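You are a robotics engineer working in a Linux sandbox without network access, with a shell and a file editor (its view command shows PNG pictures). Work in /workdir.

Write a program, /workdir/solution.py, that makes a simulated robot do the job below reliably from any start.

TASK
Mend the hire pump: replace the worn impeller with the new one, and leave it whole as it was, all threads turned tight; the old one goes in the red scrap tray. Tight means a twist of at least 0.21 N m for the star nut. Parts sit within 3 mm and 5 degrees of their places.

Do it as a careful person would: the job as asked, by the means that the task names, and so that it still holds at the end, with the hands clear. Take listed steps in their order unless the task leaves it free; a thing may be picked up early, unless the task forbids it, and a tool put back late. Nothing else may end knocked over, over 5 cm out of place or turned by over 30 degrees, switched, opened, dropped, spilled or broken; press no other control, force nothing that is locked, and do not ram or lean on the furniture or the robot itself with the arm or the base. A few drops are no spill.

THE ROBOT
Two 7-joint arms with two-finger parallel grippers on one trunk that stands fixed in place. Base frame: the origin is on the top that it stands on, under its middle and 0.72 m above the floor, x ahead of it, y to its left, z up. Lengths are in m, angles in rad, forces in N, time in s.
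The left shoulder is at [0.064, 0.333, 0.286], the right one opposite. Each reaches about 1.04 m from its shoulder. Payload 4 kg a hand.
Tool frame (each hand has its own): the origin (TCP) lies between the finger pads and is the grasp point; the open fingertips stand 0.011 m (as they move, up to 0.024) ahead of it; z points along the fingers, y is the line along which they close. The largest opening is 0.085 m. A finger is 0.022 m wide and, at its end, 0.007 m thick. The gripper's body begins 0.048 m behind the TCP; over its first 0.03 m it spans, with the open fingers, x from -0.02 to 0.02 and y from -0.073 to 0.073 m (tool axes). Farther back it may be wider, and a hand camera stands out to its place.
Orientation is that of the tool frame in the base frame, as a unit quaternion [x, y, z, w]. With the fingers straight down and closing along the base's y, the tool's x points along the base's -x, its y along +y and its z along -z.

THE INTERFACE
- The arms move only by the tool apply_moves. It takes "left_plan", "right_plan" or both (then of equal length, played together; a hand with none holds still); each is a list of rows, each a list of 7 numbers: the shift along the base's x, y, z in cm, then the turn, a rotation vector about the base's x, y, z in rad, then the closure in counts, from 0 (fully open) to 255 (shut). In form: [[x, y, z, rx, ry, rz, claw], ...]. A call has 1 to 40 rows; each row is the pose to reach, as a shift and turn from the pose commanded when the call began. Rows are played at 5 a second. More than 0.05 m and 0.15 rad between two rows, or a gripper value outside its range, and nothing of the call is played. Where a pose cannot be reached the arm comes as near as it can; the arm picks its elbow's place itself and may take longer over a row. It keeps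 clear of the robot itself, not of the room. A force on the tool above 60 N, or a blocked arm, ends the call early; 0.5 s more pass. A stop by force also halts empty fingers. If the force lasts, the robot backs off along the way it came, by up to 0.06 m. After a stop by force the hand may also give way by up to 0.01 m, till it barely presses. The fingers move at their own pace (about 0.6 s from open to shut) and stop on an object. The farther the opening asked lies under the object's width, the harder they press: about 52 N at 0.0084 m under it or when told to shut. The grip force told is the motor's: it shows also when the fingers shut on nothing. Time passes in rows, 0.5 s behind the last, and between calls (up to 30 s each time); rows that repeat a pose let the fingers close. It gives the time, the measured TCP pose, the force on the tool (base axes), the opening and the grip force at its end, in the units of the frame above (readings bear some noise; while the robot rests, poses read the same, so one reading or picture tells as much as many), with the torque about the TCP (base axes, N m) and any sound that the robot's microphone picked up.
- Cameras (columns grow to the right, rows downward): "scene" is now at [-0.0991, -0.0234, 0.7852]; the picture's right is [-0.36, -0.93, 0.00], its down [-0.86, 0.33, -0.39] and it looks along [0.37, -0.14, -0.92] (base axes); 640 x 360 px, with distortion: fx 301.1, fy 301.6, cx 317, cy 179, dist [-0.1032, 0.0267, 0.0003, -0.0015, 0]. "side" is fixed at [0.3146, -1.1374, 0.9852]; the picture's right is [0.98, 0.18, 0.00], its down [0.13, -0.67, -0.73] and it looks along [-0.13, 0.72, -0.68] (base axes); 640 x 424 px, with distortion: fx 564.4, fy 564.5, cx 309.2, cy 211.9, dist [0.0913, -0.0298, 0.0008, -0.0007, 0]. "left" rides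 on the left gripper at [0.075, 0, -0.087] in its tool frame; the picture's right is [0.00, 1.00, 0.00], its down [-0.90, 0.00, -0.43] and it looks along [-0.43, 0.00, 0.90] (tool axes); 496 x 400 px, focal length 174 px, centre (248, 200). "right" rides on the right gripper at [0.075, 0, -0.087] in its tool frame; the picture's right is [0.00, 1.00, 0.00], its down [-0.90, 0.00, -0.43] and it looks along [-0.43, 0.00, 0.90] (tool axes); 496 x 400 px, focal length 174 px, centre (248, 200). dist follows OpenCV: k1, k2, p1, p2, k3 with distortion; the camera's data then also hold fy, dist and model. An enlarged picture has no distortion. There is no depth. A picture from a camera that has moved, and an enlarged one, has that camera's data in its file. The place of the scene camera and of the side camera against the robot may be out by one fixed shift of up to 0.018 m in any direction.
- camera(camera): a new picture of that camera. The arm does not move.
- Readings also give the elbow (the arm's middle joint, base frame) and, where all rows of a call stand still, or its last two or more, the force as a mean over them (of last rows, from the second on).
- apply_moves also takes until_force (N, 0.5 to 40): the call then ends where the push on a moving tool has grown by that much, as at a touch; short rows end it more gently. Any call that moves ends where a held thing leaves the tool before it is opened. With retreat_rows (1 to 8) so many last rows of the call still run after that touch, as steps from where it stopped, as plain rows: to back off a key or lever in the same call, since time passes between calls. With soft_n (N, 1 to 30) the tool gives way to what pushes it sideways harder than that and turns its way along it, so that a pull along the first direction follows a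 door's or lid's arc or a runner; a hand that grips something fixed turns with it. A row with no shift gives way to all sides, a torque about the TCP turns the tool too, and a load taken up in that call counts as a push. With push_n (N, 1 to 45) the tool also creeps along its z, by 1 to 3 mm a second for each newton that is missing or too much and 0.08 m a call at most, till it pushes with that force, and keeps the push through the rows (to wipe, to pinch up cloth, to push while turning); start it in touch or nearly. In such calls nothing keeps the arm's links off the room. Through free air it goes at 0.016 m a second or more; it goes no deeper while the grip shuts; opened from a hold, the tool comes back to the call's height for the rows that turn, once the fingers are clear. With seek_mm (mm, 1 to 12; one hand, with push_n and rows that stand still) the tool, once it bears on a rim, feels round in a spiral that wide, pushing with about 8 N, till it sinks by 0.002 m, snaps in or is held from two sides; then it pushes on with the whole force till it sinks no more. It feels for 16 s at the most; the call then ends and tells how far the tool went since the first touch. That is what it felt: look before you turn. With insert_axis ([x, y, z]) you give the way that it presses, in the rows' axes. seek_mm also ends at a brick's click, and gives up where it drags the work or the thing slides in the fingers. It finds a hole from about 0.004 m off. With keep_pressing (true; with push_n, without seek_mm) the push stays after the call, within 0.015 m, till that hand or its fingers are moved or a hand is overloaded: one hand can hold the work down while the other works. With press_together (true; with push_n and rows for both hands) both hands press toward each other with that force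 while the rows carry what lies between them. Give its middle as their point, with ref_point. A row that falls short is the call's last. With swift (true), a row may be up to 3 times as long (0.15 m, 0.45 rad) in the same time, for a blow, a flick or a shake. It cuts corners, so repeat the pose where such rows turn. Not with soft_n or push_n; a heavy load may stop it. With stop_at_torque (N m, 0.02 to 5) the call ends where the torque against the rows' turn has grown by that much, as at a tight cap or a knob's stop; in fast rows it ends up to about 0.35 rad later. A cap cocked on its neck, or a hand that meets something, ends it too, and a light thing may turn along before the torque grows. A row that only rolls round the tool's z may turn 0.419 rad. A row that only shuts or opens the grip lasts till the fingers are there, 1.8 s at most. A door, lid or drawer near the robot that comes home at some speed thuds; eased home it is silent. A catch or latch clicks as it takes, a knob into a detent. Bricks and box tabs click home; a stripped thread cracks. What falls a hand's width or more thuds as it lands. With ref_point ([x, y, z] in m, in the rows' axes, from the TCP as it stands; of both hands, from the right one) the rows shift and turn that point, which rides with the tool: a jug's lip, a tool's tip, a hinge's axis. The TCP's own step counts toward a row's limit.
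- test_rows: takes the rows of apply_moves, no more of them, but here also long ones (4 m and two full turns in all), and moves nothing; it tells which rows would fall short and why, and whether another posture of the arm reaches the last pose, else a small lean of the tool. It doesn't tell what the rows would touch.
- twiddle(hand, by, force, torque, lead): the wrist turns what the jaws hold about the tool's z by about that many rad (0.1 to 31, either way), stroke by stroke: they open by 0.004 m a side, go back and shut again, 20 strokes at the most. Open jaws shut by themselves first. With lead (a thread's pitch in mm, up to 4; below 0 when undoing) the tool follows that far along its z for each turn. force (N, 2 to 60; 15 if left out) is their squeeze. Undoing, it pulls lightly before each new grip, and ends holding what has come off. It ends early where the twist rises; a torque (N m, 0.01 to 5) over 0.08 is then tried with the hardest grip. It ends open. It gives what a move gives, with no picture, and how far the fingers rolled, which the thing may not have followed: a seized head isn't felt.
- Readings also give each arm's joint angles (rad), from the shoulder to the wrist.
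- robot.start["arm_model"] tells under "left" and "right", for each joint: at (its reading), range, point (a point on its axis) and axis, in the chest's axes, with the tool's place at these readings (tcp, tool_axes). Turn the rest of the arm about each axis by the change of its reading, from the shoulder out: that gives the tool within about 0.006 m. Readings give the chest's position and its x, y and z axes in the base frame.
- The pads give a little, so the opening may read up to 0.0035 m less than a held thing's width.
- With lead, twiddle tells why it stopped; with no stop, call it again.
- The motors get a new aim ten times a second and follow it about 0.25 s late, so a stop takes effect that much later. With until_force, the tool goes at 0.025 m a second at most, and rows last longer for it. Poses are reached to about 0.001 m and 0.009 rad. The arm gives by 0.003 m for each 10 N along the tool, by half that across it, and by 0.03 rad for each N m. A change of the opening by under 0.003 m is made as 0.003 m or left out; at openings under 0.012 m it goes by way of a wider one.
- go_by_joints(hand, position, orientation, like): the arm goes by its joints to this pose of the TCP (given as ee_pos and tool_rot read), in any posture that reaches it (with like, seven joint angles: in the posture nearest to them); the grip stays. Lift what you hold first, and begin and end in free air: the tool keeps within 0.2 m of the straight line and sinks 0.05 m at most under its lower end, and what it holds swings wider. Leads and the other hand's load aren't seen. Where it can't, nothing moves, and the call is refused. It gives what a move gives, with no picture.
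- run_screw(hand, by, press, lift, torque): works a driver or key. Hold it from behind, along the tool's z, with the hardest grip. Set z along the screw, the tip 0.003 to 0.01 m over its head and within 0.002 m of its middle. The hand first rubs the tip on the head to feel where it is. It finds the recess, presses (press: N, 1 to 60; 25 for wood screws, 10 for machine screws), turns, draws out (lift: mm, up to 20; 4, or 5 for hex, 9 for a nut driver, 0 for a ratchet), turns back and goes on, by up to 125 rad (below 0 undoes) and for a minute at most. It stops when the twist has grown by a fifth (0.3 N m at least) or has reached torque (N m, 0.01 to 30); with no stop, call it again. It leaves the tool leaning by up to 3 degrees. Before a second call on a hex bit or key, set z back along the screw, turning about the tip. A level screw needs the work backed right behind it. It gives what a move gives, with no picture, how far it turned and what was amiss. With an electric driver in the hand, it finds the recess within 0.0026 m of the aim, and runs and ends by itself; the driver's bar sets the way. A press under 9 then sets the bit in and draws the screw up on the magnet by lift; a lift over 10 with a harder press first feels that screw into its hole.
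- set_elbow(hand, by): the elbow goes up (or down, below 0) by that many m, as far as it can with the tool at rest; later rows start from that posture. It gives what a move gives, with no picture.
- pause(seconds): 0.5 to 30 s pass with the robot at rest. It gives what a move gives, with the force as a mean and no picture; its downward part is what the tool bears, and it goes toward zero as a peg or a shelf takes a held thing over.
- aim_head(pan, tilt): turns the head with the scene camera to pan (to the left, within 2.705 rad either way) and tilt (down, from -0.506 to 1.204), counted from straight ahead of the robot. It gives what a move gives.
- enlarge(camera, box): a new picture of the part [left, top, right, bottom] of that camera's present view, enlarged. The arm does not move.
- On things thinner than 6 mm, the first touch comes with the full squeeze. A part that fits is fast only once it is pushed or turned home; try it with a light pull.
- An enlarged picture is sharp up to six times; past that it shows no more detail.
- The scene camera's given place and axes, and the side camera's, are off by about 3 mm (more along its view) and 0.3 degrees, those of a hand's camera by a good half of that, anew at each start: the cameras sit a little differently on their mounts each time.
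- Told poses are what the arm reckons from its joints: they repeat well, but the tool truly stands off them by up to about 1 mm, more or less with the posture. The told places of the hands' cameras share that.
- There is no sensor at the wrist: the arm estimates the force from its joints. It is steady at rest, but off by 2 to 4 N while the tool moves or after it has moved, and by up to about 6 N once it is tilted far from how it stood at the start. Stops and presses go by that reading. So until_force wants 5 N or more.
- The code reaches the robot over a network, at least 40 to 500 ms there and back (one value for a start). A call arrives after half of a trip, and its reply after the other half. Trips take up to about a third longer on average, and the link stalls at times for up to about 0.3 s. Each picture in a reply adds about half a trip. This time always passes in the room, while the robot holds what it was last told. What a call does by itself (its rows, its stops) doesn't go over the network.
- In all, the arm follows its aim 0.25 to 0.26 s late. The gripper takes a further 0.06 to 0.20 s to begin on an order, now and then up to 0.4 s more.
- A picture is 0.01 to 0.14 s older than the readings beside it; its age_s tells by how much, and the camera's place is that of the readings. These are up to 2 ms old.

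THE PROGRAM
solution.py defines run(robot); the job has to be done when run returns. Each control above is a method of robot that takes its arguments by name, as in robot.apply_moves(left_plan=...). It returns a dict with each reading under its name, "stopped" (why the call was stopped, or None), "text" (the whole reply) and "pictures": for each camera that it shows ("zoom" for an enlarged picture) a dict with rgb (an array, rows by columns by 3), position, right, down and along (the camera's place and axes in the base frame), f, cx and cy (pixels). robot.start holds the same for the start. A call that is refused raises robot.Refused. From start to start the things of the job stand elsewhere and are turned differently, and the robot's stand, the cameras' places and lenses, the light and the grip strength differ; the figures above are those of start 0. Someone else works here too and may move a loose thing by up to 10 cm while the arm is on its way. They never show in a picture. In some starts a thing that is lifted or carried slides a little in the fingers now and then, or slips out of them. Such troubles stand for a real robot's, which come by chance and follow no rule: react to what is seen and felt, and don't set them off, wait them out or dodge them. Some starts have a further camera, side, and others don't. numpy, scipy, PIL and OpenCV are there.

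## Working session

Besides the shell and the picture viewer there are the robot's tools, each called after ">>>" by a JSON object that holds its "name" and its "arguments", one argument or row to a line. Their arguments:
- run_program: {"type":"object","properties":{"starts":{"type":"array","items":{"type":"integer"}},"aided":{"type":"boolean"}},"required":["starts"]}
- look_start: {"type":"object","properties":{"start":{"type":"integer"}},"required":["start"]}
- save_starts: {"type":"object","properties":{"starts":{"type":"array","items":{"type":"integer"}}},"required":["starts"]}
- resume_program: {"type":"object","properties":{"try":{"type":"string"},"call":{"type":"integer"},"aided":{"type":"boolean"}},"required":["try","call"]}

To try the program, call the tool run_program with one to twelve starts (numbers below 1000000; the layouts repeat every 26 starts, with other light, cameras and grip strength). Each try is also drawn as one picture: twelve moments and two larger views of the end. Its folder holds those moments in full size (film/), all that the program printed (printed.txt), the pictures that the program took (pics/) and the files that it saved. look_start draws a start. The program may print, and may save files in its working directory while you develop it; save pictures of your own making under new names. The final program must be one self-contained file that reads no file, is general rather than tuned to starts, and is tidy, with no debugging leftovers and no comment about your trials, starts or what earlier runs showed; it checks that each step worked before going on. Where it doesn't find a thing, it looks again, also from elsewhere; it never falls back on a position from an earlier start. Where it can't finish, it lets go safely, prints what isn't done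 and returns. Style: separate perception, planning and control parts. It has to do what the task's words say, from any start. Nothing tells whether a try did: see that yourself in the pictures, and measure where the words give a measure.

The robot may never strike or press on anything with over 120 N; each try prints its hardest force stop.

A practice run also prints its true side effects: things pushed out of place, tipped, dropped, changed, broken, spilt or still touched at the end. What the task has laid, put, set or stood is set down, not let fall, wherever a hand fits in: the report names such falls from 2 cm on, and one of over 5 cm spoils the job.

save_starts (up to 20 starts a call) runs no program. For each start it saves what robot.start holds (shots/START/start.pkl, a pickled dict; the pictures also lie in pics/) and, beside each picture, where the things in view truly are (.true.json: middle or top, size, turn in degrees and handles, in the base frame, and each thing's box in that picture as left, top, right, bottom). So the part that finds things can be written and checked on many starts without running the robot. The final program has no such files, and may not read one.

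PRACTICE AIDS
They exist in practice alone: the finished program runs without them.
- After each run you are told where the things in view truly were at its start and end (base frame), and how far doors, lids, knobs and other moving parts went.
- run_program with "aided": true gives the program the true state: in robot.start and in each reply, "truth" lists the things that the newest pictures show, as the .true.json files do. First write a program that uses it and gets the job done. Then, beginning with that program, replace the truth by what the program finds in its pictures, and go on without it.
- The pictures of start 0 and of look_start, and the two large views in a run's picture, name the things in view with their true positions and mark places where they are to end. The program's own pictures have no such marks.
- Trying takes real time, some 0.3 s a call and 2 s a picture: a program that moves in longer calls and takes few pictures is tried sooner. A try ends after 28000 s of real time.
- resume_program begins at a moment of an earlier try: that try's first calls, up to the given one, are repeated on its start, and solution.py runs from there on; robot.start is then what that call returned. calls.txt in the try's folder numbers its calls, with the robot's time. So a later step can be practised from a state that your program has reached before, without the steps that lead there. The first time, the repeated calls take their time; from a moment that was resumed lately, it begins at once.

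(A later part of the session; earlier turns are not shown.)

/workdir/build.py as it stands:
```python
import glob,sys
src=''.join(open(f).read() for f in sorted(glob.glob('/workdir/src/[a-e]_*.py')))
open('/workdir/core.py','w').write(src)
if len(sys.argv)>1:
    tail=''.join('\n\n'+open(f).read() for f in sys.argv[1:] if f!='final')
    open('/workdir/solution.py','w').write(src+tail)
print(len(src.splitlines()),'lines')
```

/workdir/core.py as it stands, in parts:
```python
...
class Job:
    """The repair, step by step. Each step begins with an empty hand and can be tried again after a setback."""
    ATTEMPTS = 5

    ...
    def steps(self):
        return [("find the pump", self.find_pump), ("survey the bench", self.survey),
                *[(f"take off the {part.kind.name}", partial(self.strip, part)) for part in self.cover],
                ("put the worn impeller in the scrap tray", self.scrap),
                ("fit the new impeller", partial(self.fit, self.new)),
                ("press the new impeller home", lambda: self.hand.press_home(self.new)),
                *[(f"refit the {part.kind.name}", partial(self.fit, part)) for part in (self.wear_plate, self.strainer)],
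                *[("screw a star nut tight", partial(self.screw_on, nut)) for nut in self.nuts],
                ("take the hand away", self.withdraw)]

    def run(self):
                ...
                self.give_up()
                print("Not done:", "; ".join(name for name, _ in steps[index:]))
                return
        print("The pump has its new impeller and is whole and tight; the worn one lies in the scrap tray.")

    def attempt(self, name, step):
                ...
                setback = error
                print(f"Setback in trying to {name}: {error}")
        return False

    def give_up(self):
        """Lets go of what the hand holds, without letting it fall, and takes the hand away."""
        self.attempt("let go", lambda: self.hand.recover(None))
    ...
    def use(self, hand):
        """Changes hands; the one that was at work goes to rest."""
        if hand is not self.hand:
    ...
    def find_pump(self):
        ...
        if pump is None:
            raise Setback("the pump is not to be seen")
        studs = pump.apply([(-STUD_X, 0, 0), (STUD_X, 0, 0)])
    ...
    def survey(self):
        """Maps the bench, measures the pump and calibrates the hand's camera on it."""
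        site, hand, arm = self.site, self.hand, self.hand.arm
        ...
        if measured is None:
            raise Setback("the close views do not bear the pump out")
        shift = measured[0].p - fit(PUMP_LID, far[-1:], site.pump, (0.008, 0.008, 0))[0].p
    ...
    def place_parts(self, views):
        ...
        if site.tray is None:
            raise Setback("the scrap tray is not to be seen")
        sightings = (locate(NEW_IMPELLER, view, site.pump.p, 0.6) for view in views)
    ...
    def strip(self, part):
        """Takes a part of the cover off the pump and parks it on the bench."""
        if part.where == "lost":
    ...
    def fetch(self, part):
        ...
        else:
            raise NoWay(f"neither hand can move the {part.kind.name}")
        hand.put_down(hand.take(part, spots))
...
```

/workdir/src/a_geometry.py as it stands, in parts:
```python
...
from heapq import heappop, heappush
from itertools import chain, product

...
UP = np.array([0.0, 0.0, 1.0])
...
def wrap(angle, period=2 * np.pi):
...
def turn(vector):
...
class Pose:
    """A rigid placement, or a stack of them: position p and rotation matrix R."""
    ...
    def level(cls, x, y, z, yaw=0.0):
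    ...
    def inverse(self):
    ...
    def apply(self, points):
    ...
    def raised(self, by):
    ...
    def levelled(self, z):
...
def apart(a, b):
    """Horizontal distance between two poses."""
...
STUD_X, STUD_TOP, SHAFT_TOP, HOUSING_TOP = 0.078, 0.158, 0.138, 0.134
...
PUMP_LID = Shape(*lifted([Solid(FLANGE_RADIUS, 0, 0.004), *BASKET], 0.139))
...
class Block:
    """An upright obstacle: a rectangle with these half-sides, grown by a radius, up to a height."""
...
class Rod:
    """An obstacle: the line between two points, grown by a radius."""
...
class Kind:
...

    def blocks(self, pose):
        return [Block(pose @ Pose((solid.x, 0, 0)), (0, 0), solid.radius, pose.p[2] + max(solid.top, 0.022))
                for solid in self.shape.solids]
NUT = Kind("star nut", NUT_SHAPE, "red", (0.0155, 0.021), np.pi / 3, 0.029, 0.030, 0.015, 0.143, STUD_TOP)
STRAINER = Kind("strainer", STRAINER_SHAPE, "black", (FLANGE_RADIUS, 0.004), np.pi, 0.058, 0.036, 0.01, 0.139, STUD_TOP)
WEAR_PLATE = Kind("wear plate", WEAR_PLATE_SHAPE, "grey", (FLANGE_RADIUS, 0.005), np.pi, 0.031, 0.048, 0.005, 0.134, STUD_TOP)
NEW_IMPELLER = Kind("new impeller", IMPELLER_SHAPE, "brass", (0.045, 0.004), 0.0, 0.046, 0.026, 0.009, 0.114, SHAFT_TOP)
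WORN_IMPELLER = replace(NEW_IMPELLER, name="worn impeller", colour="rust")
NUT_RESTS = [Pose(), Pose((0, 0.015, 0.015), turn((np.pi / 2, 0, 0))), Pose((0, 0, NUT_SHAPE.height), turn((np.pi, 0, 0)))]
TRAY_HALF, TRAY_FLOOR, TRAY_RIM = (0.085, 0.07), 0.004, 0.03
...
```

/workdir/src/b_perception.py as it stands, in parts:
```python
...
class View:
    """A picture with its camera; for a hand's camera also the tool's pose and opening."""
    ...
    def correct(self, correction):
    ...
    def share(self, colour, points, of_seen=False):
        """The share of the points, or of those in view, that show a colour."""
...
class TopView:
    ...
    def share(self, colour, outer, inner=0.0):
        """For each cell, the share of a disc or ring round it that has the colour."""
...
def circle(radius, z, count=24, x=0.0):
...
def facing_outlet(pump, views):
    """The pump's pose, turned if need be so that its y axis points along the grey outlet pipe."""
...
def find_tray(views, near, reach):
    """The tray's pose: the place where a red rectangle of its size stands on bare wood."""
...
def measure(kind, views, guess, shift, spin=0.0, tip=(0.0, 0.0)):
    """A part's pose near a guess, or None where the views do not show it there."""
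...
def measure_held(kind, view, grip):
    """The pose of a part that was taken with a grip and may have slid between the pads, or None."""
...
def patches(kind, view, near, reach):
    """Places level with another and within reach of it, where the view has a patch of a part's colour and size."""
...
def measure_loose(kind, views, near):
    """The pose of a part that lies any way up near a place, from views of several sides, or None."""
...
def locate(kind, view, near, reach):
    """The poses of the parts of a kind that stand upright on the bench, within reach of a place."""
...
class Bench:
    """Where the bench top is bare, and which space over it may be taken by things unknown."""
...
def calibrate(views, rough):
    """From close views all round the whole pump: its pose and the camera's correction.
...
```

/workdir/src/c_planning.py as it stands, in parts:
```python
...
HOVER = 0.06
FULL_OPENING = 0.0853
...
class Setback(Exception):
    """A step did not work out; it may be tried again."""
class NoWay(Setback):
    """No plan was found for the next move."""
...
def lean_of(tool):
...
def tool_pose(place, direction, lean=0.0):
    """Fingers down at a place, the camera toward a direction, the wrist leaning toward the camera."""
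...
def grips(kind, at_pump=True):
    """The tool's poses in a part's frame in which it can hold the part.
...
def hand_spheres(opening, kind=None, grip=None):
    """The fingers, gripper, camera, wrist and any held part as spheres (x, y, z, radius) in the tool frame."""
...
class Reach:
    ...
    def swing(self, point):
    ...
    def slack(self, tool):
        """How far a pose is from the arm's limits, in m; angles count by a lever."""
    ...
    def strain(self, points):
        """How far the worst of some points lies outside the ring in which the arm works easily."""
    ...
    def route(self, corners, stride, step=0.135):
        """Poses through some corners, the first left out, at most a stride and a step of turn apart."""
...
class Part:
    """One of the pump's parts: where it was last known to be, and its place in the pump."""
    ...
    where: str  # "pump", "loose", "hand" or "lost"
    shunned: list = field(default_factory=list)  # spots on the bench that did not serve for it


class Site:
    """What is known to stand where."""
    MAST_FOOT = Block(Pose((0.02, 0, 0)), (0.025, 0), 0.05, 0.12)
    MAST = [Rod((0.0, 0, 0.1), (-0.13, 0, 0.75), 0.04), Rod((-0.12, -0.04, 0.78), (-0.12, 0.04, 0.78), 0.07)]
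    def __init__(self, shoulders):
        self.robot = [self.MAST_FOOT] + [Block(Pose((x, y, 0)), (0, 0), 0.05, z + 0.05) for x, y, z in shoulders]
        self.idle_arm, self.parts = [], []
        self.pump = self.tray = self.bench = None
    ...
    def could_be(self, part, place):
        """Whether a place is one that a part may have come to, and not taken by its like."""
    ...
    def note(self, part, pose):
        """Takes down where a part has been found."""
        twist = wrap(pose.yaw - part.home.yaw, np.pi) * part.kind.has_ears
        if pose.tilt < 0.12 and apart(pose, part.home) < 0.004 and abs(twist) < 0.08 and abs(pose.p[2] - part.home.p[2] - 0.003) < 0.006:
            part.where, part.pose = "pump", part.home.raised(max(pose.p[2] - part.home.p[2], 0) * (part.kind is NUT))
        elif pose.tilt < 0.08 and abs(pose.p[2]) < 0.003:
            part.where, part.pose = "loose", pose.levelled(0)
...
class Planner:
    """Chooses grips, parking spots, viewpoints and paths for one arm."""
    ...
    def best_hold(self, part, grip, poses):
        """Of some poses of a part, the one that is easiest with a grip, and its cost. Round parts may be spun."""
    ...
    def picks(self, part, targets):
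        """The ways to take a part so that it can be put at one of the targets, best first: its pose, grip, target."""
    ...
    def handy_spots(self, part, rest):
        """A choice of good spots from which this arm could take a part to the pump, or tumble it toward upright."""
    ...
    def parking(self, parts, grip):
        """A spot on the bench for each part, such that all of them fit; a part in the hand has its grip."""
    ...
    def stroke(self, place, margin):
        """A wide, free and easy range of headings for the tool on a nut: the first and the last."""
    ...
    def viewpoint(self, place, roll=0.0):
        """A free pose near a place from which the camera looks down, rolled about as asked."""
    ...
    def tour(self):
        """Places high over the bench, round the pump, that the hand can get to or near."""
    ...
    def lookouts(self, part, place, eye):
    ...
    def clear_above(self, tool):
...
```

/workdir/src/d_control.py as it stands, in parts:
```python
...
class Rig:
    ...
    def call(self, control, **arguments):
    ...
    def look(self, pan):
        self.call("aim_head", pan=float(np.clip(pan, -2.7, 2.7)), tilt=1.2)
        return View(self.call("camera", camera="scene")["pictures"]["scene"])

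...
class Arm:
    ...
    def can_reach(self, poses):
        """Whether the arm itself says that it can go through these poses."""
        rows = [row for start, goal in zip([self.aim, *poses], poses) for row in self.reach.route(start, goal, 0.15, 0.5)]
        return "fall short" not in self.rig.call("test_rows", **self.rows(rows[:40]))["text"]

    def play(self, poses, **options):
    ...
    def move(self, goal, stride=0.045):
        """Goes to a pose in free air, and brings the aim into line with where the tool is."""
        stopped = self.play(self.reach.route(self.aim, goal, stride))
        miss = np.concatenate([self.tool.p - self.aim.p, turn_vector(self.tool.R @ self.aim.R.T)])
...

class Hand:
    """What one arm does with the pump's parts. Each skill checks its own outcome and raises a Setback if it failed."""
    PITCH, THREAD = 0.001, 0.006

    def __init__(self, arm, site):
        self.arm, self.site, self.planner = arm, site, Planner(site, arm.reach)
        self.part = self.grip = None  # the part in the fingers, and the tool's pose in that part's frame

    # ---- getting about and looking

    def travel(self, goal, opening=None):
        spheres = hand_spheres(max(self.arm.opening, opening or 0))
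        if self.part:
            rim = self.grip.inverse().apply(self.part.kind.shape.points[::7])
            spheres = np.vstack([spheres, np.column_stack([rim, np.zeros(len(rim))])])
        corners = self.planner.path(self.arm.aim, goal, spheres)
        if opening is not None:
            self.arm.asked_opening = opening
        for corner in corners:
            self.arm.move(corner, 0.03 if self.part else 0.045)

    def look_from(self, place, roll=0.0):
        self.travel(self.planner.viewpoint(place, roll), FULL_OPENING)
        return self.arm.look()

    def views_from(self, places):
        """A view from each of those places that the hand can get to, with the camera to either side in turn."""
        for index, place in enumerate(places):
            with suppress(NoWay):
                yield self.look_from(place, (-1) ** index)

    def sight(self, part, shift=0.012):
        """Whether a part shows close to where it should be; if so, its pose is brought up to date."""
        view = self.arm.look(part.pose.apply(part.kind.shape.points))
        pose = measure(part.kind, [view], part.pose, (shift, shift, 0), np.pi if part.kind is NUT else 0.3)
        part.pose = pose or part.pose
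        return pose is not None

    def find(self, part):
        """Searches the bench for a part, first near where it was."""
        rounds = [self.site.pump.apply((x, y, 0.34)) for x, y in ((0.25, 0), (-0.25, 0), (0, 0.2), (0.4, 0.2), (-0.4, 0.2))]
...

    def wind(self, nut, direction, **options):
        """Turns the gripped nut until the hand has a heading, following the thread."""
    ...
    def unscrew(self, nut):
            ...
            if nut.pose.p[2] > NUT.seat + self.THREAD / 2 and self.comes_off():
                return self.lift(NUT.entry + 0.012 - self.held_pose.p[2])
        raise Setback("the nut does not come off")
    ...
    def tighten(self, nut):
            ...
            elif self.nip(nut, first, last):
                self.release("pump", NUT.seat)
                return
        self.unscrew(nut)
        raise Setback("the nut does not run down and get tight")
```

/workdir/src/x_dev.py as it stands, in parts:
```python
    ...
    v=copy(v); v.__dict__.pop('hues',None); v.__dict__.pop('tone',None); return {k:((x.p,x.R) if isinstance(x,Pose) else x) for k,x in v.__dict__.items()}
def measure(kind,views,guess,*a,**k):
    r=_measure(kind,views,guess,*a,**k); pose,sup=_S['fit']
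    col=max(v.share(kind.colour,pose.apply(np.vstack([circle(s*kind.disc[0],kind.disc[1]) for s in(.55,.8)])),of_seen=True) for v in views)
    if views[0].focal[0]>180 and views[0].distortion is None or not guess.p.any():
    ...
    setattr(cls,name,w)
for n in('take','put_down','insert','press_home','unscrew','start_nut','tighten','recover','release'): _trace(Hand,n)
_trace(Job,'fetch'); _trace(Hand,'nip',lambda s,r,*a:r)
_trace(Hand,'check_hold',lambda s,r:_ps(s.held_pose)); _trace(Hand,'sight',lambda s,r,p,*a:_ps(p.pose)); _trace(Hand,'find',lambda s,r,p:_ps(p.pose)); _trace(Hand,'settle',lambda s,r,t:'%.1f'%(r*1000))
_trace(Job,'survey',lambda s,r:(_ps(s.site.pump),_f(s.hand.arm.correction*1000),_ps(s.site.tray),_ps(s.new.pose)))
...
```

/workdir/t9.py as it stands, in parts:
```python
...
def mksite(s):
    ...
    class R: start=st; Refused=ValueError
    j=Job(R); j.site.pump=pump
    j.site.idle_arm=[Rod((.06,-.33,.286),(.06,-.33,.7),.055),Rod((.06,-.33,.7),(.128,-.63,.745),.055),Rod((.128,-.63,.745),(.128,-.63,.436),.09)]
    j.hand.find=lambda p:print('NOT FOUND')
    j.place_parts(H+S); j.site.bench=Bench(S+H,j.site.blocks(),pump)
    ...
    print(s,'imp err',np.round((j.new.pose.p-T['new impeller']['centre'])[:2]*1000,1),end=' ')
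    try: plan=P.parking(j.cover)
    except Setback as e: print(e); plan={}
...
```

```bash
cd /workdir && python3 - <<'EOF'
import re
s=open('src/d_control.py').read()
head=s[:s.index('class Hand:')]
head=head.replace('''        rows = [row for start, goal in zip([self.aim, *poses], poses) for row in self.reach.route(start, goal, 0.15, 0.5)]
        return "fall short" not in self.rig.call("test_rows", **self.rows(rows[:40]))["text"]
''','''        rows = self.reach.route([self.aim, *poses], 0.2, 0.7)[:40]
        with suppress(Setback):
            return "fall short" not in self.rig.call("test_rows", **self.rows(rows))["text"]
        return False
''')
head=head.replace("self.reach.route(self.aim, goal, stride)","self.reach.route([self.aim, goal], stride)")
hand='''class Hand:
    """What one arm does with the pump's parts. Each skill checks its own outcome and raises a Setback if it failed."""
    PITCH, THREAD = 0.001, 0.006

    def __init__(self, arm, site):
        self.arm, self.site, self.planner = arm, site, Planner(site, arm.reach)
        self.part = self.grip = None  # the part in the fingers, and the tool's pose in that part's frame

    # ---- getting about

    def way(self, goal, spheres, before=(), but=()):
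        """A free way to a pose that the arm bears out, from here or on from the end of another way."""
        for corners in self.planner.paths([self.arm.aim, *before][-1], goal, spheres, but):
            if self.arm.can_reach([*before, *corners]):
                return [*before, *corners]
        raise NoWay("there is no free way for the hand")

    def travel(self, goal, opening=None):
        held = (self.part.kind, self.grip) if self.part else ()
        corners = self.way(goal, hand_spheres(max(self.arm.opening, opening or 0), *held))
        if opening is not None:
            self.arm.asked_opening = opening
        for corner in corners:
            self.arm.move(corner, 0.03 if self.part else 0.045)

    def rest(self):
        """Goes up and out to the arm's own side."""
        reach = self.arm.reach
        self.travel(tool_pose(reach.place(1.35 * reach.side, 0.31, reach.shoulder[2] + 0.15), 1.35 * reach.side))

    # ---- looking

    def look_from(self, place, roll=0.0):
        self.travel(self.planner.viewpoint(place, roll), FULL_OPENING)
        return self.arm.look()

    def views_from(self, places):
        """A view from each of those places that the hand can get to, with the camera to either side in turn."""
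        for index, place in enumerate(places):
            with suppress(NoWay):
                yield self.look_from(place, (-1) ** index)

    def sight(self, part, shift=0.012):
        """Whether a part shows close to where it should be. Takes down its pose, or that it is lost."""
        view = self.arm.look(part.pose.apply(part.kind.shape.points))
        self.site.note(part, measure(part.kind, [view], part.pose, (shift, shift, 0), np.pi if part.kind is NUT else 0.3))
        return part.where != "lost"

    def examine(self, part, place):
        """Whether a part lies at a place, any way up, as seen from several sides. Takes down its pose."""
        views = []
        surroundings = place + (part.kind.shape.radius + 0.015) * np.vstack([np.eye(3), -np.eye(3)])
        for tool in islice(self.planner.lookouts(part, place, self.arm.mount.p), 7):
            with suppress(NoWay):
                self.travel(tool, FULL_OPENING)
                views.append(self.arm.look(surroundings))
            if len(views) == 3:
                break
        self.site.note(part, measure_loose(part.kind, views, place) if len(views) > 1 else None)
        return part.where != "lost"

    def leads(self, part):
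        """Places where a lost part may be: its seat if it was there, then patches of its colour, the nearest first."""
        last, pump, middle = part.pose.levelled(0).p, self.site.pump.p, part.kind.middle * UP
        if apart(part.pose, part.home) < 0.02:
            yield part.home.p + middle
        for view in self.views_from([last + 0.3 * UP] * 2 + self.planner.tour()):
            places = (patches(part.kind, view, view.tool.levelled(0).p + middle, 1.2 * view.tool.p[2])
                      + patches(part.kind, view, pump + HOUSING_TOP * UP + middle, 0.1))
            places = [place for place in places if self.site.could_be(part, place)]
            yield from sorted(places, key=lambda place: np.linalg.norm((place - last)[:2]))[:3]

    def find(self, part):
        """Searches for a part if it is lost."""
        examined = []
        for place in self.leads(part) if part.where == "lost" else ():
            if len(examined) < 8 and all(np.linalg.norm(place - other) > 0.025 for other in examined):
                if self.examine(part, place):
                    break
                examined.append(place)
        if part.where == "lost":
            raise Setback(f"the {part.kind.name} is nowhere to be seen")

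    # ---- taking and putting

    def choose(self, part, targets):
        """The best pick for which there is a way there and on: the part's pose, the grip and the target."""
        kind = part.kind
        for source, grip, target in self.planner.picks(part, targets)[:8]:
            with suppress(NoWay):
                way = self.way((source @ grip).raised(HOVER), hand_spheres(max(self.arm.opening, kind.grip_width + 0.022)))
                way += [source @ grip, kind.freed(source) @ grip]
                way = self.way(kind.freed(target) @ grip, hand_spheres(kind.grip_width, kind, grip), way, [part])
                if self.arm.can_reach(way + [target @ grip]):
                    return source, grip, target
        raise NoWay(f"the {kind.name} cannot be taken where it has to go")

    def take(self, part, targets):
        """Grips a part so that it can go to one of the targets, and lifts it. Returns that target."""
        for _ in range(4):
            self.find(part)
            source, grip, target = self.choose(part, targets)
            self.travel((source @ grip).raised(HOVER), part.kind.grip_width + 0.022)
            if part.where == "pump" or self.sight(part) and apart(source, part.pose) < 0.01:
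                break
        else:
            raise Setback(f"the {part.kind.name} does not stay where it was seen")
        source = part.pose if part.kind.has_ears else Pose(part.pose.p, source.R)
        self.arm.move((source @ grip).raised(0.03))
        if self.arm.probe((source @ grip).p[2], 10, 0.005):
            raise Setback(f"the fingers met something over the {part.kind.name}")
        self.close_on(part, source)
        self.lift()
        return target

    def close_on(self, part, pose):
        self.part = part
        self.arm.grip(part.kind.grip_width)
        self.grip = pose.inverse() @ self.arm.aim

    @property
    def held_pose(self):
        return self.arm.tool @ self.grip.inverse()

    def lift(self):
        """Draws the held part slowly up until it is free."""
        self.part.where, pose = "hand", self.held_pose
        self.arm.move(self.arm.aim.raised(self.part.kind.freed(pose).p[2] - pose.p[2]), 0.003)

    def bring_over(self, target):
        """Carries the part to just over a pose, and lines it up with that pose as it is seen to lie in the fingers."""
        kind = self.part.kind
        self.travel(kind.freed(target) @ self.grip)
        view = self.arm.look(self.held_pose.apply(kind.shape.points))
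        pose = measure_held(kind, view, self.grip)
        if pose is not None:
            self.grip = pose.inverse() @ view.tool
            self.arm.move(kind.freed(target) @ self.grip)

    def settle(self, target):
        """Lowers the part until it bears; returns whether it has come down to the target."""
        for force in (6, 8):
            self.arm.probe((target @ self.grip).p[2] - 0.006, force)
            if self.held_pose.p[2] - target.p[2] < 0.0045:
                return True
        return False

    def release(self, pose, where):
        self.part.pose, self.part.where = pose, where
        opening, self.part = self.part.kind.grip_width + 0.014, None
        self.arm.open(opening)
        self.arm.move(self.arm.aim.raised(HOVER), 0.015)

    def put_down(self, target):
        part = self.part
        self.bring_over(target)
        if not self.settle(target):
            part.shunned.append(target)
            raise Setback("something is in the way")
        self.release(target, "loose")
        if not self.sight(part):
            raise Setback(f"the {part.kind.name} is not where it was put")

    def park(self, part):
        """Puts a part on the bench, leaving room for those that are to follow. It is taken first unless it is held."""
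        for _ in range(10):
            spot = self.planner.parking([part] + [other for other in self.site.to_park if other is not part], self.grip)[part]
            with suppress(NoWay):
                return self.put_down(self.planner.best_hold(part, self.grip, [spot])[0] if self.part else self.take(part, [spot]))
            part.shunned.append(spot)
        raise NoWay(f"there is no way to a free spot for the {part.kind.name}")

    def recover(self, setback):
        """Brings the hand back to free air and empty, with what it holds put down on the bench."""
        part = self.part
        if part and isinstance(setback, Slip):
            part.pose, part.where = self.held_pose if part.where == "hand" else part.pose, "lost"
        if part and part.where == "hand":
            self.lift()
            return self.park(part)
        self.part = None
        self.arm.open(min(self.arm.opening + 0.014, FULL_OPENING))
        self.arm.move(self.arm.aim.raised(np.clip(0.25 - self.arm.aim.p[2], 0, HOVER)), 0.015)

    # ---- fitting

    def insert(self, target):
        """Lowers the held part over its studs or shaft until it rests at the target."""
        for _ in range(3):
            self.bring_over(target)
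            if not self.settle(target):
                self.arm.seek(8, 4)
            if self.held_pose.p[2] - target.p[2] < 0.0045 and apart(self.held_pose, target) < 0.005:
                return
            self.lift()
        raise Setback(f"the {self.part.kind.name} does not go on")

    def fit(self, part):
        """Takes a loose part to its place in the pump, and looks that it lies there."""
        target = self.take(part, [part.home])
        self.insert(target)
        self.release(target, "pump")
        if not self.sight(part, 0.008) or part.where != "pump":
            raise Setback(f"the {part.kind.name} does not sit in its place")

    def press_home(self, part):
        """Presses on a part's middle with shut fingers until it snaps in."""
        arm, upright = self.arm, grips(part.kind)[0]
        top = part.home.raised(part.kind.shape.height + 0.024 - part.kind.grip_height)
        tool = self.planner.best_hold(part, upright, [top])[0] @ upright
        self.travel(tool.raised(0.03))
        arm.open(0.0)
        arm.probe(tool.p[2] - 0.006, 8)
        start = arm.aim
        while "snap" not in arm.rig.sounds and arm.reading("force")[2] < 50 and start.p[2] - arm.aim.p[2] < 0.035:
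            if arm.play([arm.aim.raised(-0.002)]):
                break
        arm.play([start])
        arm.move(start.raised(0.03))
        if "snap" not in arm.rig.sounds:
            raise Setback(f"the {part.kind.name} did not snap home")

    # ---- the star nuts

    def free_stroke(self, nut):
        """The headings between which the hand can turn a nut, in the order that undoes it."""
        place = nut.home.p + NUT.grip_height * UP
        for margin in (0.015, 0.03, 0.045):
            ends = self.planner.stroke(place, margin)
            tools = [tool_pose(place, direction) for direction in np.linspace(*ends, 5)]
            with suppress(NoWay):
                if self.arm.can_reach(self.way(tools[0].raised(HOVER), hand_spheres(0.044), but=[nut]) + tools):
                    return ends
        raise NoWay("the arm cannot turn the nut")

    def regrip(self, nut, direction):
        """Takes a new hold on a nut that sits on its stud."""
        tool = tool_pose((*nut.home.p[:2], nut.pose.p[2] + NUT.grip_height), direction)
        if self.part is nut:
            self.arm.open(0.044)
            self.arm.roll(self.arm.reach.roll(tool) - self.arm.reach.roll(self.arm.aim))
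            self.arm.move(tool)
        else:
            self.travel(tool.raised(HOVER), 0.044)
            self.arm.move(tool.raised(0.025))
            if self.arm.probe(tool.p[2], 10, 0.005):
                raise Setback("the fingers met something over the nut")
        self.close_on(nut, Pose.level(*nut.home.p[:2], nut.pose.p[2], direction - np.pi / 2))

'''
tail=s[s.index('    def wind(self'):]
tail=tail.replace("return self.lift(NUT.entry + 0.012 - self.held_pose.p[2])","return self.lift()").replace("self.lift(NUT.entry + 0.012 - self.held_pose.p[2])","self.lift()")
tail=tail.replace('''                self.release("pump", NUT.seat)
                return
''','''                return self.release(nut.home, "pump")
''')
open('src/d_control.py','w').write(head+hand+tail)

a=open('src/a_geometry.py').read()
a=a.replace("from itertools import chain, product","from itertools import chain, islice, product")
a=a.replace('''    def blocks(self, pose):
        return [Block(pose @''','''    def freed(self, pose):
        """A pose raised until the part is clear of the bench or, at the pump, of its stud or shaft."""
        return pose.raised(max(self.entry + 0.012 - pose.p[2], 0.012) if pose.p[2] > HOUSING_TOP / 2 else 0.035)

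    def blocks(self, pose):
        return [Block(pose @''')
open('src/a_geometry.py','w').write(a)

c=open('src/c_planning.py').read()
c=c.replace("self.idle_arm, self.parts = [], []","self.idle_arm, self.parts, self.to_park = [], [], []")
c=c.replace('''        """Takes down where a part has been found."""
        twist = wrap(pose.yaw - part.home.yaw, np.pi) * part.kind.has_ears
        if pose.tilt < 0.12 and apart(pose, part.home) < 0.004 and abs(twist) < 0.08 and abs(pose.p[2] - part.home.p[2] - 0.003) < 0.006:
            part.where, part.pose = "pump", part.home.raised(max(pose.p[2] - part.home.p[2], 0) * (part.kind is NUT))
''','''        """Takes down where a part has been found, if it has."""
        if pose is None:
            part.where = "lost"
        elif part.is_home_at(pose):
            part.where, part.pose = "pump", part.home.raised(max(pose.p[2] - part.home.p[2], 0) * (part.kind is NUT))
''')
c=c.replace('''    shunned: list = field(default_factory=list)  # spots on the bench that did not serve for it
''','''    shunned: list = field(default_factory=list)  # spots on the bench that did not serve for it

    def is_home_at(self, pose):
        twist, rise = wrap(pose.yaw - self.home.yaw, np.pi) * self.kind.has_ears, pose.p[2] - self.home.p[2]
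        return pose.tilt < 0.12 and apart(pose, self.home) < 0.004 and abs(twist) < 0.08 and -0.003 < rise < 0.009
''')
open('src/c_planning.py','w').write(c)
EOF
cat > src/e_job.py <<'EOF'


# =================================================================== the job

class Job:
    """The repair, step by step. Each step begins with an empty hand and can be tried again after a setback."""
    ATTEMPTS = 8

    def __init__(self, robot):
        self.rig = Rig(robot)
        arms = [Arm(self.rig, name) for name in ("left", "right")]
        self.site = Site([arm.reach.shoulder for arm in arms])
        self.worker, self.helper = (Hand(arm, self.site) for arm in arms)
        self.hand, self.site.idle_arm = self.worker, self.helper.arm.links
        self.nuts = [Part(NUT, Pose(), Pose(), "pump") for _ in range(2)]
        self.strainer, self.wear_plate, self.worn = (Part(kind, Pose(), Pose(), "pump")
                                                     for kind in (STRAINER, WEAR_PLATE, WORN_IMPELLER))
        self.new = Part(NEW_IMPELLER, Pose(), Pose(), "lost")
        self.cover = [*self.nuts, self.strainer, self.wear_plate]
        self.first_views = [View(robot.start["pictures"][name]) for name in ("scene", "left", "right")]

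    def steps(self):
        return [("find the pump", self.find_pump), ("survey the bench", self.survey),
                *[(f"take off the {part.kind.name}", partial(self.strip, part)) for part in self.cover],
                ("put the worn impeller in the scrap tray", self.scrap),
                ("fit the new impeller", partial(self.fit, self.new)),
                ("press the new impeller home", lambda: self.hand.press_home(self.new)),
                *[(f"refit the {part.kind.name}", partial(self.fit, part)) for part in (self.wear_plate, self.strainer)],
                *[("screw a star nut tight", partial(self.screw_on, nut)) for nut in self.nuts],
                ("take the hand away", self.withdraw)]

    def run(self):
        steps = self.steps()
        for index, (name, step) in enumerate(steps):
            if not self.attempt(name, step):
                self.give_up()
                print("Not done:", "; ".join(name for name, _ in steps[index:]))
                return
        print("The pump has its new impeller and is whole and tight; the worn one lies in the scrap tray.")

    def attempt(self, name, step):
        setback = None
        for _ in range(self.ATTEMPTS):
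            try:
                if setback:
                    self.hand.recover(setback)
                step()
                return True
            except Setback as error:
                setback = error
                print(f"Setback in trying to {name}: {error}")
        return False

    def give_up(self):
        """Lets go of what the hand holds, without letting it fall, and takes the hand away."""
        self.attempt("let go", lambda: self.hand.recover(None))
        self.attempt("take the hand away", self.withdraw)

    def use(self, hand):
        """Changes hands; the one that was at work goes to rest."""
        if hand is not self.hand:
            self.hand.rest()
            self.hand, self.site.idle_arm = hand, self.hand.arm.links

    # ---- getting to know the site

    def find_pump(self):
        """Takes both arms out of the way, finds the pump from the head, and chooses the arm that can work on it."""
        self.use(self.helper)
        self.use(self.worker)
        views = chain(self.first_views[:1], map(self.rig.look, (0, -1, 1)))
        self.site.pump = pump = next(filter(None, map(find_pump, views)), None)
        if pump is None:
            raise Setback("the pump is not to be seen")
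        studs = pump.apply([(-STUD_X, 0, 0), (STUD_X, 0, 0)])
        self.worker, self.helper = sorted((self.worker, self.helper), key=lambda hand: hand.arm.reach.strain(studs))
        self.use(self.worker)

    def survey(self):
        """Maps the bench, measures the pump and calibrates the hand's camera on it."""
        site, hand, arm = self.site, self.hand, self.hand.arm
        pan = np.arctan2(site.pump.p[1], site.pump.p[0] + 0.1)
        far = [self.rig.look(pan + side) for side in (0, -1.2, 1.2)]
        others = [self.helper.arm.look()] + self.first_views
        near = list(hand.views_from(hand.planner.tour()))
        site.bench = Bench(far + near + others, site.blocks(), site.pump)
        close = []
        for roll, z in ((-2.1, 0.27), (-0.7, 0.25), (0.7, 0.27), (2.1, 0.25)):
            direction = arm.reach.swing(site.pump.p) + roll
            hand.travel(hand.planner.clear_above(tool_pose(site.pump.p + z * UP, direction) @ Pose((-0.03, 0, 0))))
            near.append(arm.look())
            close.append(arm.look(site.pump.apply(circle(0.1, 0.15))))
        far.append(self.rig.look(1.35 * arm.reach.side))
        measured = calibrate(close, site.pump)
        if measured is None:
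            raise Setback("the close views do not bear the pump out")
        shift = measured[0].p - fit(PUMP_LID, far[:1], site.pump, (0.008, 0.008, 0))[0].p
        site.pump, arm.correction = facing_outlet(measured[0], near), measured[1]
        for view in far + self.first_views[:1]:
            view.correct(np.array([*shift @ view.told.R, 0, 0, 0]))
        for view in near:
            view.correct(arm.correction)
        self.place_parts(far[:1] + near)
        site.bench = Bench(far + near + others, site.blocks(), site.pump)

    def place_parts(self, views):
        site = self.site
        for part in (self.strainer, self.wear_plate, self.worn, self.new):
            part.pose = part.home = site.pump.raised(part.kind.seat)
        for nut, side in zip(self.nuts, (-1, 1)):
            nut.pose = nut.home = site.pump @ Pose((side * STUD_X, 0, NUT.seat))
        site.parts, site.to_park = [*self.cover, self.worn, self.new], list(self.cover)
        site.tray = find_tray(views, site.pump.p, 0.5)
        if site.tray is None:
            raise Setback("the scrap tray is not to be seen")
        site.note(self.new, next((pose for view in views for pose in locate(NEW_IMPELLER, view, site.pump.p, 0.6)), None))
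        self.hand.find(self.new)

    # ---- taking the pump apart

    def strip(self, part):
        """Takes a part of the cover off the pump and parks it on the bench."""
        self.hand.find(part)
        if part.where == "pump" and part.kind is NUT:
            self.hand.unscrew(part)
        if part.pose.p[2] > HOUSING_TOP / 2:
            self.hand.park(part)
        self.site.to_park.remove(part)

    def take_with_either_hand(self, part, choices):
        """Takes a part, with the working hand if it can, for the first choice of targets that serves. Returns the target."""
        for hand, targets in product((self.worker, self.helper), filter(None, choices)):
            self.use(hand)
            with suppress(NoWay):
                return hand.take(part, targets)
        raise NoWay(f"neither hand can move the {part.kind.name}")

    def tray_spots(self):
        return [self.site.tray @ Pose((x, 0, TRAY_FLOOR)) for x in (0, -0.018, 0.018)]

    def look_for_tray(self):
        self.site.tray = find_tray([self.hand.arm.look()], self.site.tray.p, 0.15) or self.site.tray

    def scrap(self):
        target = self.take_with_either_hand(self.worn, [self.tray_spots()])
        self.hand.travel(target.raised(0.1) @ self.hand.grip)
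        self.look_for_tray()
        self.hand.put_down(self.hand.planner.best_hold(self.worn, self.hand.grip, self.tray_spots())[0])
        self.hand.travel(self.hand.planner.viewpoint(self.worn.pose.p + 0.2 * UP))
        self.look_for_tray()
        if np.any(abs(self.site.tray.inverse().apply(self.worn.pose.p)[:2]) > np.subtract(TRAY_HALF, 0.03)):
            raise Setback("the worn impeller is not in the tray")

    # ---- putting it together

    def fetch(self, part):
        """Sees to it that the working hand can take a part to the pump, by moving it or setting it upright if need be."""
        for _ in range(5):
            self.use(self.worker)
            self.hand.find(part)
            with suppress(NoWay):
                if part.where == "pump" or self.hand.choose(part, [part.home]):
                    return
            rests = [rest for rest in NUT_RESTS if rest.tilt < part.pose.tilt + 0.3] if part.kind is NUT else [Pose()]
            part.shunned.append(part.pose)
            target = self.take_with_either_hand(part, [self.hand.planner.handy_spots(part, rest) for rest in rests])
            self.hand.put_down(target)
        raise Setback(f"the {part.kind.name} cannot be brought to hand")

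    def fit(self, part):
        self.fetch(part)
        if part.where != "pump":
            self.hand.fit(part)

    def screw_on(self, nut):
        self.fetch(nut)
        if nut.where != "pump":
            self.hand.start_nut(nut)
        self.hand.tighten(nut)

    def withdraw(self):
        self.hand.look_from(self.site.pump.p + 0.36 * UP)


def run(robot):
    Job(robot).run()
EOF
python3 build.py && python3 -c "import core"; cat dbg.py; ls shots | head -40; ls runs | sed 's/_.*//' | sort | uniq -c
```

```text
1807 lines
import json,cv2,numpy as np,pickle
import core
from core import *
np.set_printoptions(precision=4,suppress=True,linewidth=200)
MOUNT=Pose([0.0753,0,-0.0867],np.column_stack([[0,1,0],[-0.9028,0,-0.43],[-0.43,0,0.9028]]))
def loadpic(path):
    p=json.load(open(path+'.json')); p={k:(np.array(v) if isinstance(v,list) else v) for k,v in p.items()}
    p['rgb']=cv2.imread(path+'.png')[:,:,::-1].copy(); return p
def handview(path,w=0.085):
    p=loadpic(path); return View(p,camera_pose(p)@MOUNT.inverse(),w)
def overlay(view,items,k=2,crop=None,text=''):
    im=cv2.resize(view.rgb,None,fx=k,fy=k,interpolation=cv2.INTER_CUBIC)
    for shape,pose,*col in items:
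        keep=shape.visible_from(pose.inverse().apply(view.camera.p))&view.shows(pose.apply(shape.points))
        for u in view.project(pose.apply(shape.points[keep])):
            cv2.circle(im,tuple(int(x) for x in np.rint(((u+0.5)*k-0.5)*16)),14,col[0] if col else (0,255,0),-1,cv2.LINE_AA,4)
    if crop is not None:
        c=((view.project(items[0][1].p+items[0][0].height/2*UP)+0.5)*k).astype(int); h=crop//2
        im=cv2.copyMakeBorder(im,h,h,h,h,cv2.BORDER_CONSTANT); c=np.clip(c,0,np.array(im.shape[1::-1])-crop); im=im[c[1]:c[1]+crop,c[0]:c[0]+crop].copy()
    cv2.putText(im,text,(4,16),0,0.5,(255,0,255),1); return im
def sheet(ims,n,out='/workdir/pics/m.png'):
    h=max(i.shape[0] for i in ims); w=max(i.shape[1] for i in ims); M=np.zeros(((len(ims)+n-1)//n*h,n*w,3),np.uint8)
    for k,i in enumerate(ims): M[k//n*h:k//n*h+i.shape[0],k%n*w:k%n*w+i.shape[1]]=i
    cv2.imwrite(out,M[:,:,::-1])
def ps(p): return '(%.1f %.1f %.1f | yaw %.1f tilt %.1f)'%(*(p.p*1000),np.degrees(p.yaw),np.degrees(p.tilt))
def survey(s,run='017'):
    rec=pickle.load(open(f'/workdir/runs/{run}_start{s}/survey.pkl','rb')); st=rec[0][1]
    tool=lambda r,h:Pose(r[h+'_ee_pos'],Rotation.from_quat(r[h+'_tool_rot']).as_matrix())
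    mounts={h:tool(st,h).inverse()@camera_pose(st['pictures'][h]) for h in('left','right')}
    out=[]; T={}
    for c,x in rec:
        rd=x.get('readings',x)
        for t in x.get('truth',[]): T[t['name']]=t
        for k,p in x['pictures'].items():
            h='left' if k=='zoom' else k
            v=View(p,camera_pose(p)@mounts[h].inverse(),rd[h+'_width']) if h in mounts else View(p)
            v.kind=k; v.first=c=='start'; v.readings=rd; out.append(v)
    return st,out,T
SURVEYS=[0,1,2,3,4,5,6,7,8,9,10,12]
0
1
10
11
12
13
14
15
16
17
18
19
2
20
21
22
23
24
25
3
4
5
6
7
8
9
      1 002
      1 004
      1 005
      1 006
      1 007
      1 008
      1 009
      1 010
      1 011
      1 012
      1 013
      1 014
      1 015
      1 016
     12 017
      3 018
      1 019
      1 020
     12 021
```

```bash
cd /workdir && python3 - <<'EOF'
s=open('src/d_control.py').read()
s=s.replace('''            if len(examined) < 8 and all(np.linalg.norm(place - other) > 0.025 for other in examined):
                if self.examine(part, place):
                    break
                examined.append(place)
''','''            if all(np.linalg.norm(place - other) > 0.025 for other in examined):
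                examined.append(place)
                if self.examine(part, place) or len(examined) == 8:
                    break
''')
s=s.replace('''        if part and part.where == "hand":
            self.lift()
            return self.park(part)
''','''        if part and part.where == "hand":
            if self.held_pose.p[2] < part.kind.entry + 0.008:
                self.lift()
            return self.park(part)
''')
open('src/d_control.py','w').write(s)
t=open('src/x_dev.py').read()
t=t.replace("for n in('take','put_down','insert','press_home','unscrew','start_nut','tighten','recover','release'): _trace(Hand,n)","for n in('take','put_down','insert','press_home','unscrew','start_nut','tighten','recover','release','park','rest'): _trace(Hand,n)")
t=t.replace("_trace(Hand,'check_hold',lambda s,r:_ps(s.held_pose)); _trace(Hand,'sight',lambda s,r,p,*a:_ps(p.pose)); _trace(Hand,'find',lambda s,r,p:_ps(p.pose)); _trace(Hand,'settle',lambda s,r,t:'%.1f'%(r*1000))",
"_trace(Hand,'bring_over',lambda s,r,t:_ps(s.held_pose)); _trace(Hand,'sight',lambda s,r,p,*a:(_ps(p.pose),p.where)); _trace(Hand,'examine',lambda s,r,p,pl:(_f(pl*1000),_ps(p.pose),p.where)); _trace(Hand,'settle',lambda s,r,t:'%.1f'%((s.held_pose.p[2]-t.p[2])*1000)); _trace(Hand,'choose',lambda s,r,*a:(_ps(r[0]),'lean %.2f'%lean_of(r[0]@r[1]),_ps(r[2])))")
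t=t.replace("col=max(v.share(kind.colour,pose.apply(np.vstack([circle(s*kind.disc[0],kind.disc[1]) for s in(.55,.8)])),of_seen=True) for v in views)","col=_col(kind,views,pose)")
t=t.replace("def measure(kind,views,guess,*a,**k):","""def _col(kind,views,pose): return max(min(v.share(kind.colour,pose.apply(circle(s*kind.disc[0],kind.disc[1])),of_seen=True) for s in(.55,.8)) for v in views)
_loose=measure_loose
def measure_loose(kind,views,near):
    t0=time.time(); r=_loose(kind,views,near)
    log('      LOOSE',kind.name,len(views),_ps(r),'%.1fs'%(time.time()-t0))
    for v in views: _overlay(v,kind.shape,r or Pose(near),'loose '+_ps(r))
    pickle.dump((kind.name,[_slim(v) for v in views],near,_S.get('truth')),open('l_%03d.pkl'%_S['n'],'wb'))
    return r
_tray=find_tray
def find_tray(views,near,reach):
    r=_tray(views,near,reach); log('      TRAY',_ps(r)); return r
def measure(kind,views,guess,*a,**k):""")
open('src/x_dev.py','w').write(t)
t=open('t9.py').read()
t=t.replace("j.hand.find=lambda p:print('NOT FOUND')","j.hand.find=lambda p:p.where=='lost' and print('NOT FOUND')").replace("P.parking(j.cover)","P.parking(j.cover,None)").replace("j.site.pump=pump\n","j.site.pump=pump=facing_outlet(pump,H)\n")
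open('t9.py','w').write(t)
EOF
python3 build.py src/x_dev.py && cat > t12.py <<'EOF'
from dbg import *
import time
for s in range(26):
    st=pickle.load(open(f'shots/{s}/start.pkl','rb'))
    class R: start=st; Refused=ValueError
    j=Job(R); out=[]
    for hand in (j.worker,j.helper):
        r=hand.arm.reach; goal=tool_pose(r.place(1.35*r.side,0.31,r.shoulder[2]+0.15),1.35*r.side); t0=time.time()
        ways=list(hand.planner.paths(hand.arm.aim,goal,hand_spheres(0.085)))
        out.append((len(ways),len(ways[0]) if ways else None,round(float(r.slack(hand.arm.aim)),3),round(float(r.slack(goal)),3),round(time.time()-t0,1)))
        sg=r.side; j.site.idle_arm=[Rod((.06,.33*sg,.286),(.06,.33*sg,.7),.055),Rod((.06,.33*sg,.7),(.128,.63*sg,.745),.055),Rod((.128,.63*sg,.745),(.128,.63*sg,.436),.09)]
    p=find_pump(j.first_views[0])
    print(s,out,np.round(p.p[:2],2),round(np.degrees(p.yaw)))
EOF
python3 t12.py; time python3 t9.py
```

```text
1808 lines
0 [(3, 1, 0.033, 0.046, 0.1), (4, 1, 0.004, 0.046, 0.0)] [ 0.19 -0.2 ] 89
1 [(4, 1, 0.007, 0.046, 0.0), (4, 1, 0.003, 0.046, 0.0)] [ 0.18 -0.2 ] 89
2 [(4, 1, 0.007, 0.046, 0.0), (4, 1, 0.003, 0.046, 0.0)] [ 0.19 -0.2 ] 89
3 [(4, 1, 0.014, 0.046, 0.0), (4, 1, -0.001, 0.046, 0.0)] [0.38 0.03] 135
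4 [(4, 1, 0.018, 0.046, 0.0), (4, 1, 0.013, 0.046, 0.0)] [ 0.19 -0.2 ] 89
5 [(4, 1, 0.027, 0.046, 0.0), (2, 1, -0.013, 0.046, 0.1)] [ 0.19 -0.21] 89
6 [(4, 1, 0.018, 0.046, 0.0), (4, 1, -0.006, 0.046, 0.0)] [ 0.2 -0.1] 89
7 [(4, 1, 0.015, 0.046, 0.0), (4, 1, 0.012, 0.046, 0.0)] [0.43 0.  ] 135
8 [(4, 1, 0.024, 0.046, 0.0), (2, 1, -0.006, 0.046, 0.1)] [0.43 0.  ] 133
9 [(4, 1, 0.032, 0.046, 0.0), (4, 1, 0.006, 0.046, 0.0)] [ 0.11 -0.1 ] -91
10 [(4, 1, 0.017, 0.046, 0.0), (4, 1, 0.0, 0.046, 0.0)] [ 0.1  -0.11] -91
11 [(4, 1, 0.013, 0.046, 0.0), (4, 1, 0.017, 0.046, 0.0)] [ 0.41 -0.  ] 135
12 [(4, 1, 0.016, 0.046, 0.0), (2, 1, -0.008, 0.046, 0.1)] [0.2  0.01] 89
13 [(4, 1, 0.007, 0.046, 0.0), (4, 1, 0.018, 0.046, 0.0)] [ 0.43 -0.01] 133
14 [(4, 1, 0.009, 0.046, 0.0), (2, 1, -0.007, 0.046, 0.1)] [ 0.42 -0.01] 133
15 [(4, 1, 0.027, 0.046, 0.0), (3, 1, -0.005, 0.046, 0.1)] [ 0.11 -0.09] -91
16 [(4, 1, 0.014, 0.046, 0.0), (4, 1, 0.01, 0.046, 0.0)] [ 0.43 -0.  ] 133
17 [(4, 1, 0.021, 0.046, 0.0), (4, 1, 0.022, 0.046, 0.0)] [0.35 0.  ] 135
18 [(3, 1, 0.035, 0.046, 0.1), (4, 1, 0.006, 0.046, 0.0)] [ 0.11 -0.1 ] -91
19 [(4, 1, 0.014, 0.046, 0.0), (4, 1, 0.023, 0.046, 0.0)] [ 0.42 -0.  ] 135
20 [(4, 1, 0.02, 0.046, 0.0), (4, 1, 0.014, 0.046, 0.0)] [ 0.42 -0.  ] 135
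21 [(4, 1, 0.023, 0.046, 0.0), (4, 1, 0.013, 0.046, 0.0)] [ 0.42 -0.  ] 135
22 [(4, 1, 0.025, 0.046, 0.0), (4, 1, 0.013, 0.046, 0.0)] [ 0.41 -0.  ] 133
23 [(4, 1, 0.037, 0.046, 0.0), (4, 1, 0.011, 0.046, 0.0)] [ 0.1 -0.1] -91
24 [(4, 1, 0.011, 0.046, 0.0), (4, 1, 0.013, 0.046, 0.0)] [ 0.43 -0.  ] 133
25 [(4, 1, 0.028, 0.046, 0.0), (3, 1, 0.009, 0.046, 0.1)] [ 0.42 -0.07] 135
0 imp err [-1.9  0.3] t 0.8 0.2 [(7, 0), (4, 17), (4, 17), (10, 11)] stroke [np.float64(2.8), np.float64(3.6)]
1 imp err [0.7 0.4] t 0.7 0.2 [(19, 0), (7, 17), (6, 17), (10, 11)] stroke [np.float64(2.8), np.float64(3.6)]
2 imp err [0.1 0.4] t 0.7 0.2 [(4, 11), (19, 0), (5, 17), (10, 11)] stroke [np.float64(2.8), np.float64(3.6)]
3 imp err [-0.5 -0.6] t 0.5 0.2 [(13, 0), (3, 26), (10, 6), (7, 17)] stroke [np.float64(3.6), np.float64(3.6)]
4 imp err [-0.6  0.8] t 0.7 0.2 [(4, 11), (4, 11), (5, 17), (10, 6)] stroke [np.float64(2.8), np.float64(3.6)]
5 imp err [-1.2 -0.2] t 0.7 0.2 [(4, 11), (17, 0), (6, 17), (10, 6)] stroke [np.float64(2.8), np.float64(3.6)]
6 imp err [-0.5 -2.5] t 0.7 0.2 [(12, 0), (4, 11), (10, 11), (4, 26)] stroke [np.float64(3.6), np.float64(3.3)]
7 imp err [-1.4 -0.1] t 0.7 0.2 [(4, 11), (2, 26), (9, 11), (10, 6)] stroke [np.float64(3.6), np.float64(3.6)]
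8 imp err [ 0.1 -1.2] t 0.8 0.2 [(4, 11), (3, 17), (9, 11), (10, 6)] stroke [np.float64(3.6), np.float64(3.6)]
9 imp err [ 0.5 -0.3] t 1.5 0.2 [(3, 0), (2, 0), (7, 17), (3, 6)] stroke [np.float64(3.5), np.float64(0.9)]
10 imp err [ 2.9 -1.5] t 1.6 0.2 [(2, 17), (2, 17), (4, 17), (10, 6)] stroke [np.float64(1.8), np.float64(2.0)]
12 imp err [0.2 3.6] t 1.1 0.2 [(4, 11), (5, 6), (10, 6), (1, 34)] stroke [np.float64(3.6), np.float64(3.6)]
real	1m1.539s
user	1m10.782s
sys	0m1.167s
```

```bash
cd /workdir && grep -h "M held star" runs/021_*/log.txt | cut -c1-110 | head -50; cat t11.py | head -60
```

```text
      M held star nut d(-0.4 -1.4 -1.4 y-1.1 t2.2) sup 0.77 col 1.00 ok
      M held star nut d(-0.2 -1.1 -1.5 y-1.0 t2.3) sup 0.71 col 0.83 ok
      M held star nut d(-1.3 -2.5 -2.0 y4.8 t2.2) sup 0.79 col 1.00 ok
      M held star nut d(-1.1 -1.9 -1.0 y0.5 t2.3) sup 0.76 col 1.00 ok
      M held star nut d(-1.2 -2.7 -1.9 y4.8 t2.5) sup 0.68 col 0.93 ok
      M held star nut d(-0.5 -1.9 -0.8 y18.0 t1.7) sup 0.83 col 0.98 ok
      M held star nut d(-0.6 -3.2 -1.5 y-5.8 t1.8) sup 0.82 col 1.00 ok
      M held star nut d(-0.7 -1.9 0.2 y17.8 t1.9) sup 0.81 col 1.00 ok
      M held star nut d(-0.6 -4.0 -1.4 y9.4 t1.9) sup 0.80 col 1.00 ok
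      M held star nut d(0.0 -0.5 -1.1 y-11.6 t1.6) sup 0.76 col 1.00 ok
      M held star nut d(-0.1 -0.8 -1.5 y-21.0 t1.5) sup 0.75 col 0.94 ok
      M held star nut d(-0.4 -1.3 -1.2 y-1.3 t2.0) sup 0.82 col 1.00 ok
      M held star nut d(-0.3 -1.0 -1.6 y7.3 t2.2) sup 0.81 col 0.96 ok
      M held star nut d(0.2 -1.9 -2.0 y5.6 t2.0) sup 0.77 col 1.00 ok
      M held star nut d(0.2 -1.5 -1.7 y6.4 t1.6) sup 0.81 col 1.00 ok
      M held star nut d(0.3 -0.2 -1.4 y5.7 t2.2) sup 0.85 col 1.00 ok
      M held star nut d(0.3 -0.5 -0.8 y6.8 t2.5) sup 0.84 col 1.00 ok
      M held star nut d(0.1 -1.7 -1.9 y-2.1 t1.9) sup 0.75 col 1.00 ok
      M held star nut d(0.2 -2.0 -1.0 y-9.2 t2.4) sup 0.80 col 0.93 ok
      M held star nut d(0.2 -1.9 -1.4 y-2.2 t3.1) sup 0.59 col 0.98 ok
      M held star nut d(0.2 -1.4 -1.0 y-9.1 t2.1) sup 0.80 col 0.93 ok
      M held star nut d(0.0 -2.3 -1.9 y-3.7 t2.3) sup 0.83 col 1.00 ok
      M held star nut d(-0.2 -1.9 -2.1 y-9.8 t2.3) sup 0.84 col 1.00 ok
      M held star nut d(0.0 -1.7 -1.2 y27.3 t1.0) sup 0.66 col 1.00 ok
      M held star nut d(-0.2 -2.9 -1.9 y5.3 t2.8) sup 0.85 col 1.00 ok
      M held star nut d(-0.1 -0.9 -1.4 y-13.6 t1.8) sup 0.81 col 0.81 ok
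      M held star nut d(0.0 -1.3 -1.2 y-13.0 t1.6) sup 0.80 col 1.00 ok
      M held star nut d(0.2 -1.3 -0.7 y-14.1 t1.7) sup 0.82 col 0.98 ok
      M held star nut d(0.3 -0.8 -1.9 y-13.4 t1.8) sup 0.84 col 0.98 ok
      M held star nut d(-0.2 -0.0 -0.8 y26.0 t2.2) sup 0.75 col 0.94 ok
      M held star nut d(-0.2 -1.3 -1.6 y-3.2 t1.6) sup 0.80 col 1.00 ok
      M held star nut d(0.0 0.7 0.2 y25.2 t2.4) sup 0.76 col 1.00 ok
      M held star nut d(-0.3 -1.8 -1.9 y-3.6 t2.0) sup 0.79 col 1.00 ok
from dbg import *
ims=[]
for s in SURVEYS:
    st,V,T=survey(s); Z=[v for v in V if v.kind=='zoom']
    rough=find_pump(V[0]); pump,c=calibrate(Z,rough)
    H=[v for v in V if v.kind=='left' and not v.first]; S=[v for v in V if v.kind=='scene' and not v.first]
    for v in H: v.correct(c)
    pts=lambda side:np.array([(x,side*y,0.13) for x in (-0.007,0,0.007) for y in np.linspace(0.08,0.11,6)])
    print(s,'far',[[round(v.share('grey',rough.apply(pts(side))),2) for side in (1,-1)] for v in (V[0],S[-1])],'near',[round(sum(v.share('grey',pump.apply(pts(side))) for v in H[-4:]),2) for side in (1,-1)], [round(sum(v.share('wood',pump.apply(pts(side))) for v in H[-4:]),2) for side in (1,-1)])
    if s in (3,9):
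        for v in H[-4:]:
            im=cv2.resize(v.rgb,None,fx=2,fy=2,interpolation=cv2.INTER_CUBIC)
            for side in (1,-1):
                for u in v.project(pump.apply(pts(side))): cv2.circle(im,tuple(int(x*2) for x in u),1,(0,255,0) if side>0 else (255,0,255),-1)
            ims.append(im[200:600,300:700])
sheet(ims,4)
```

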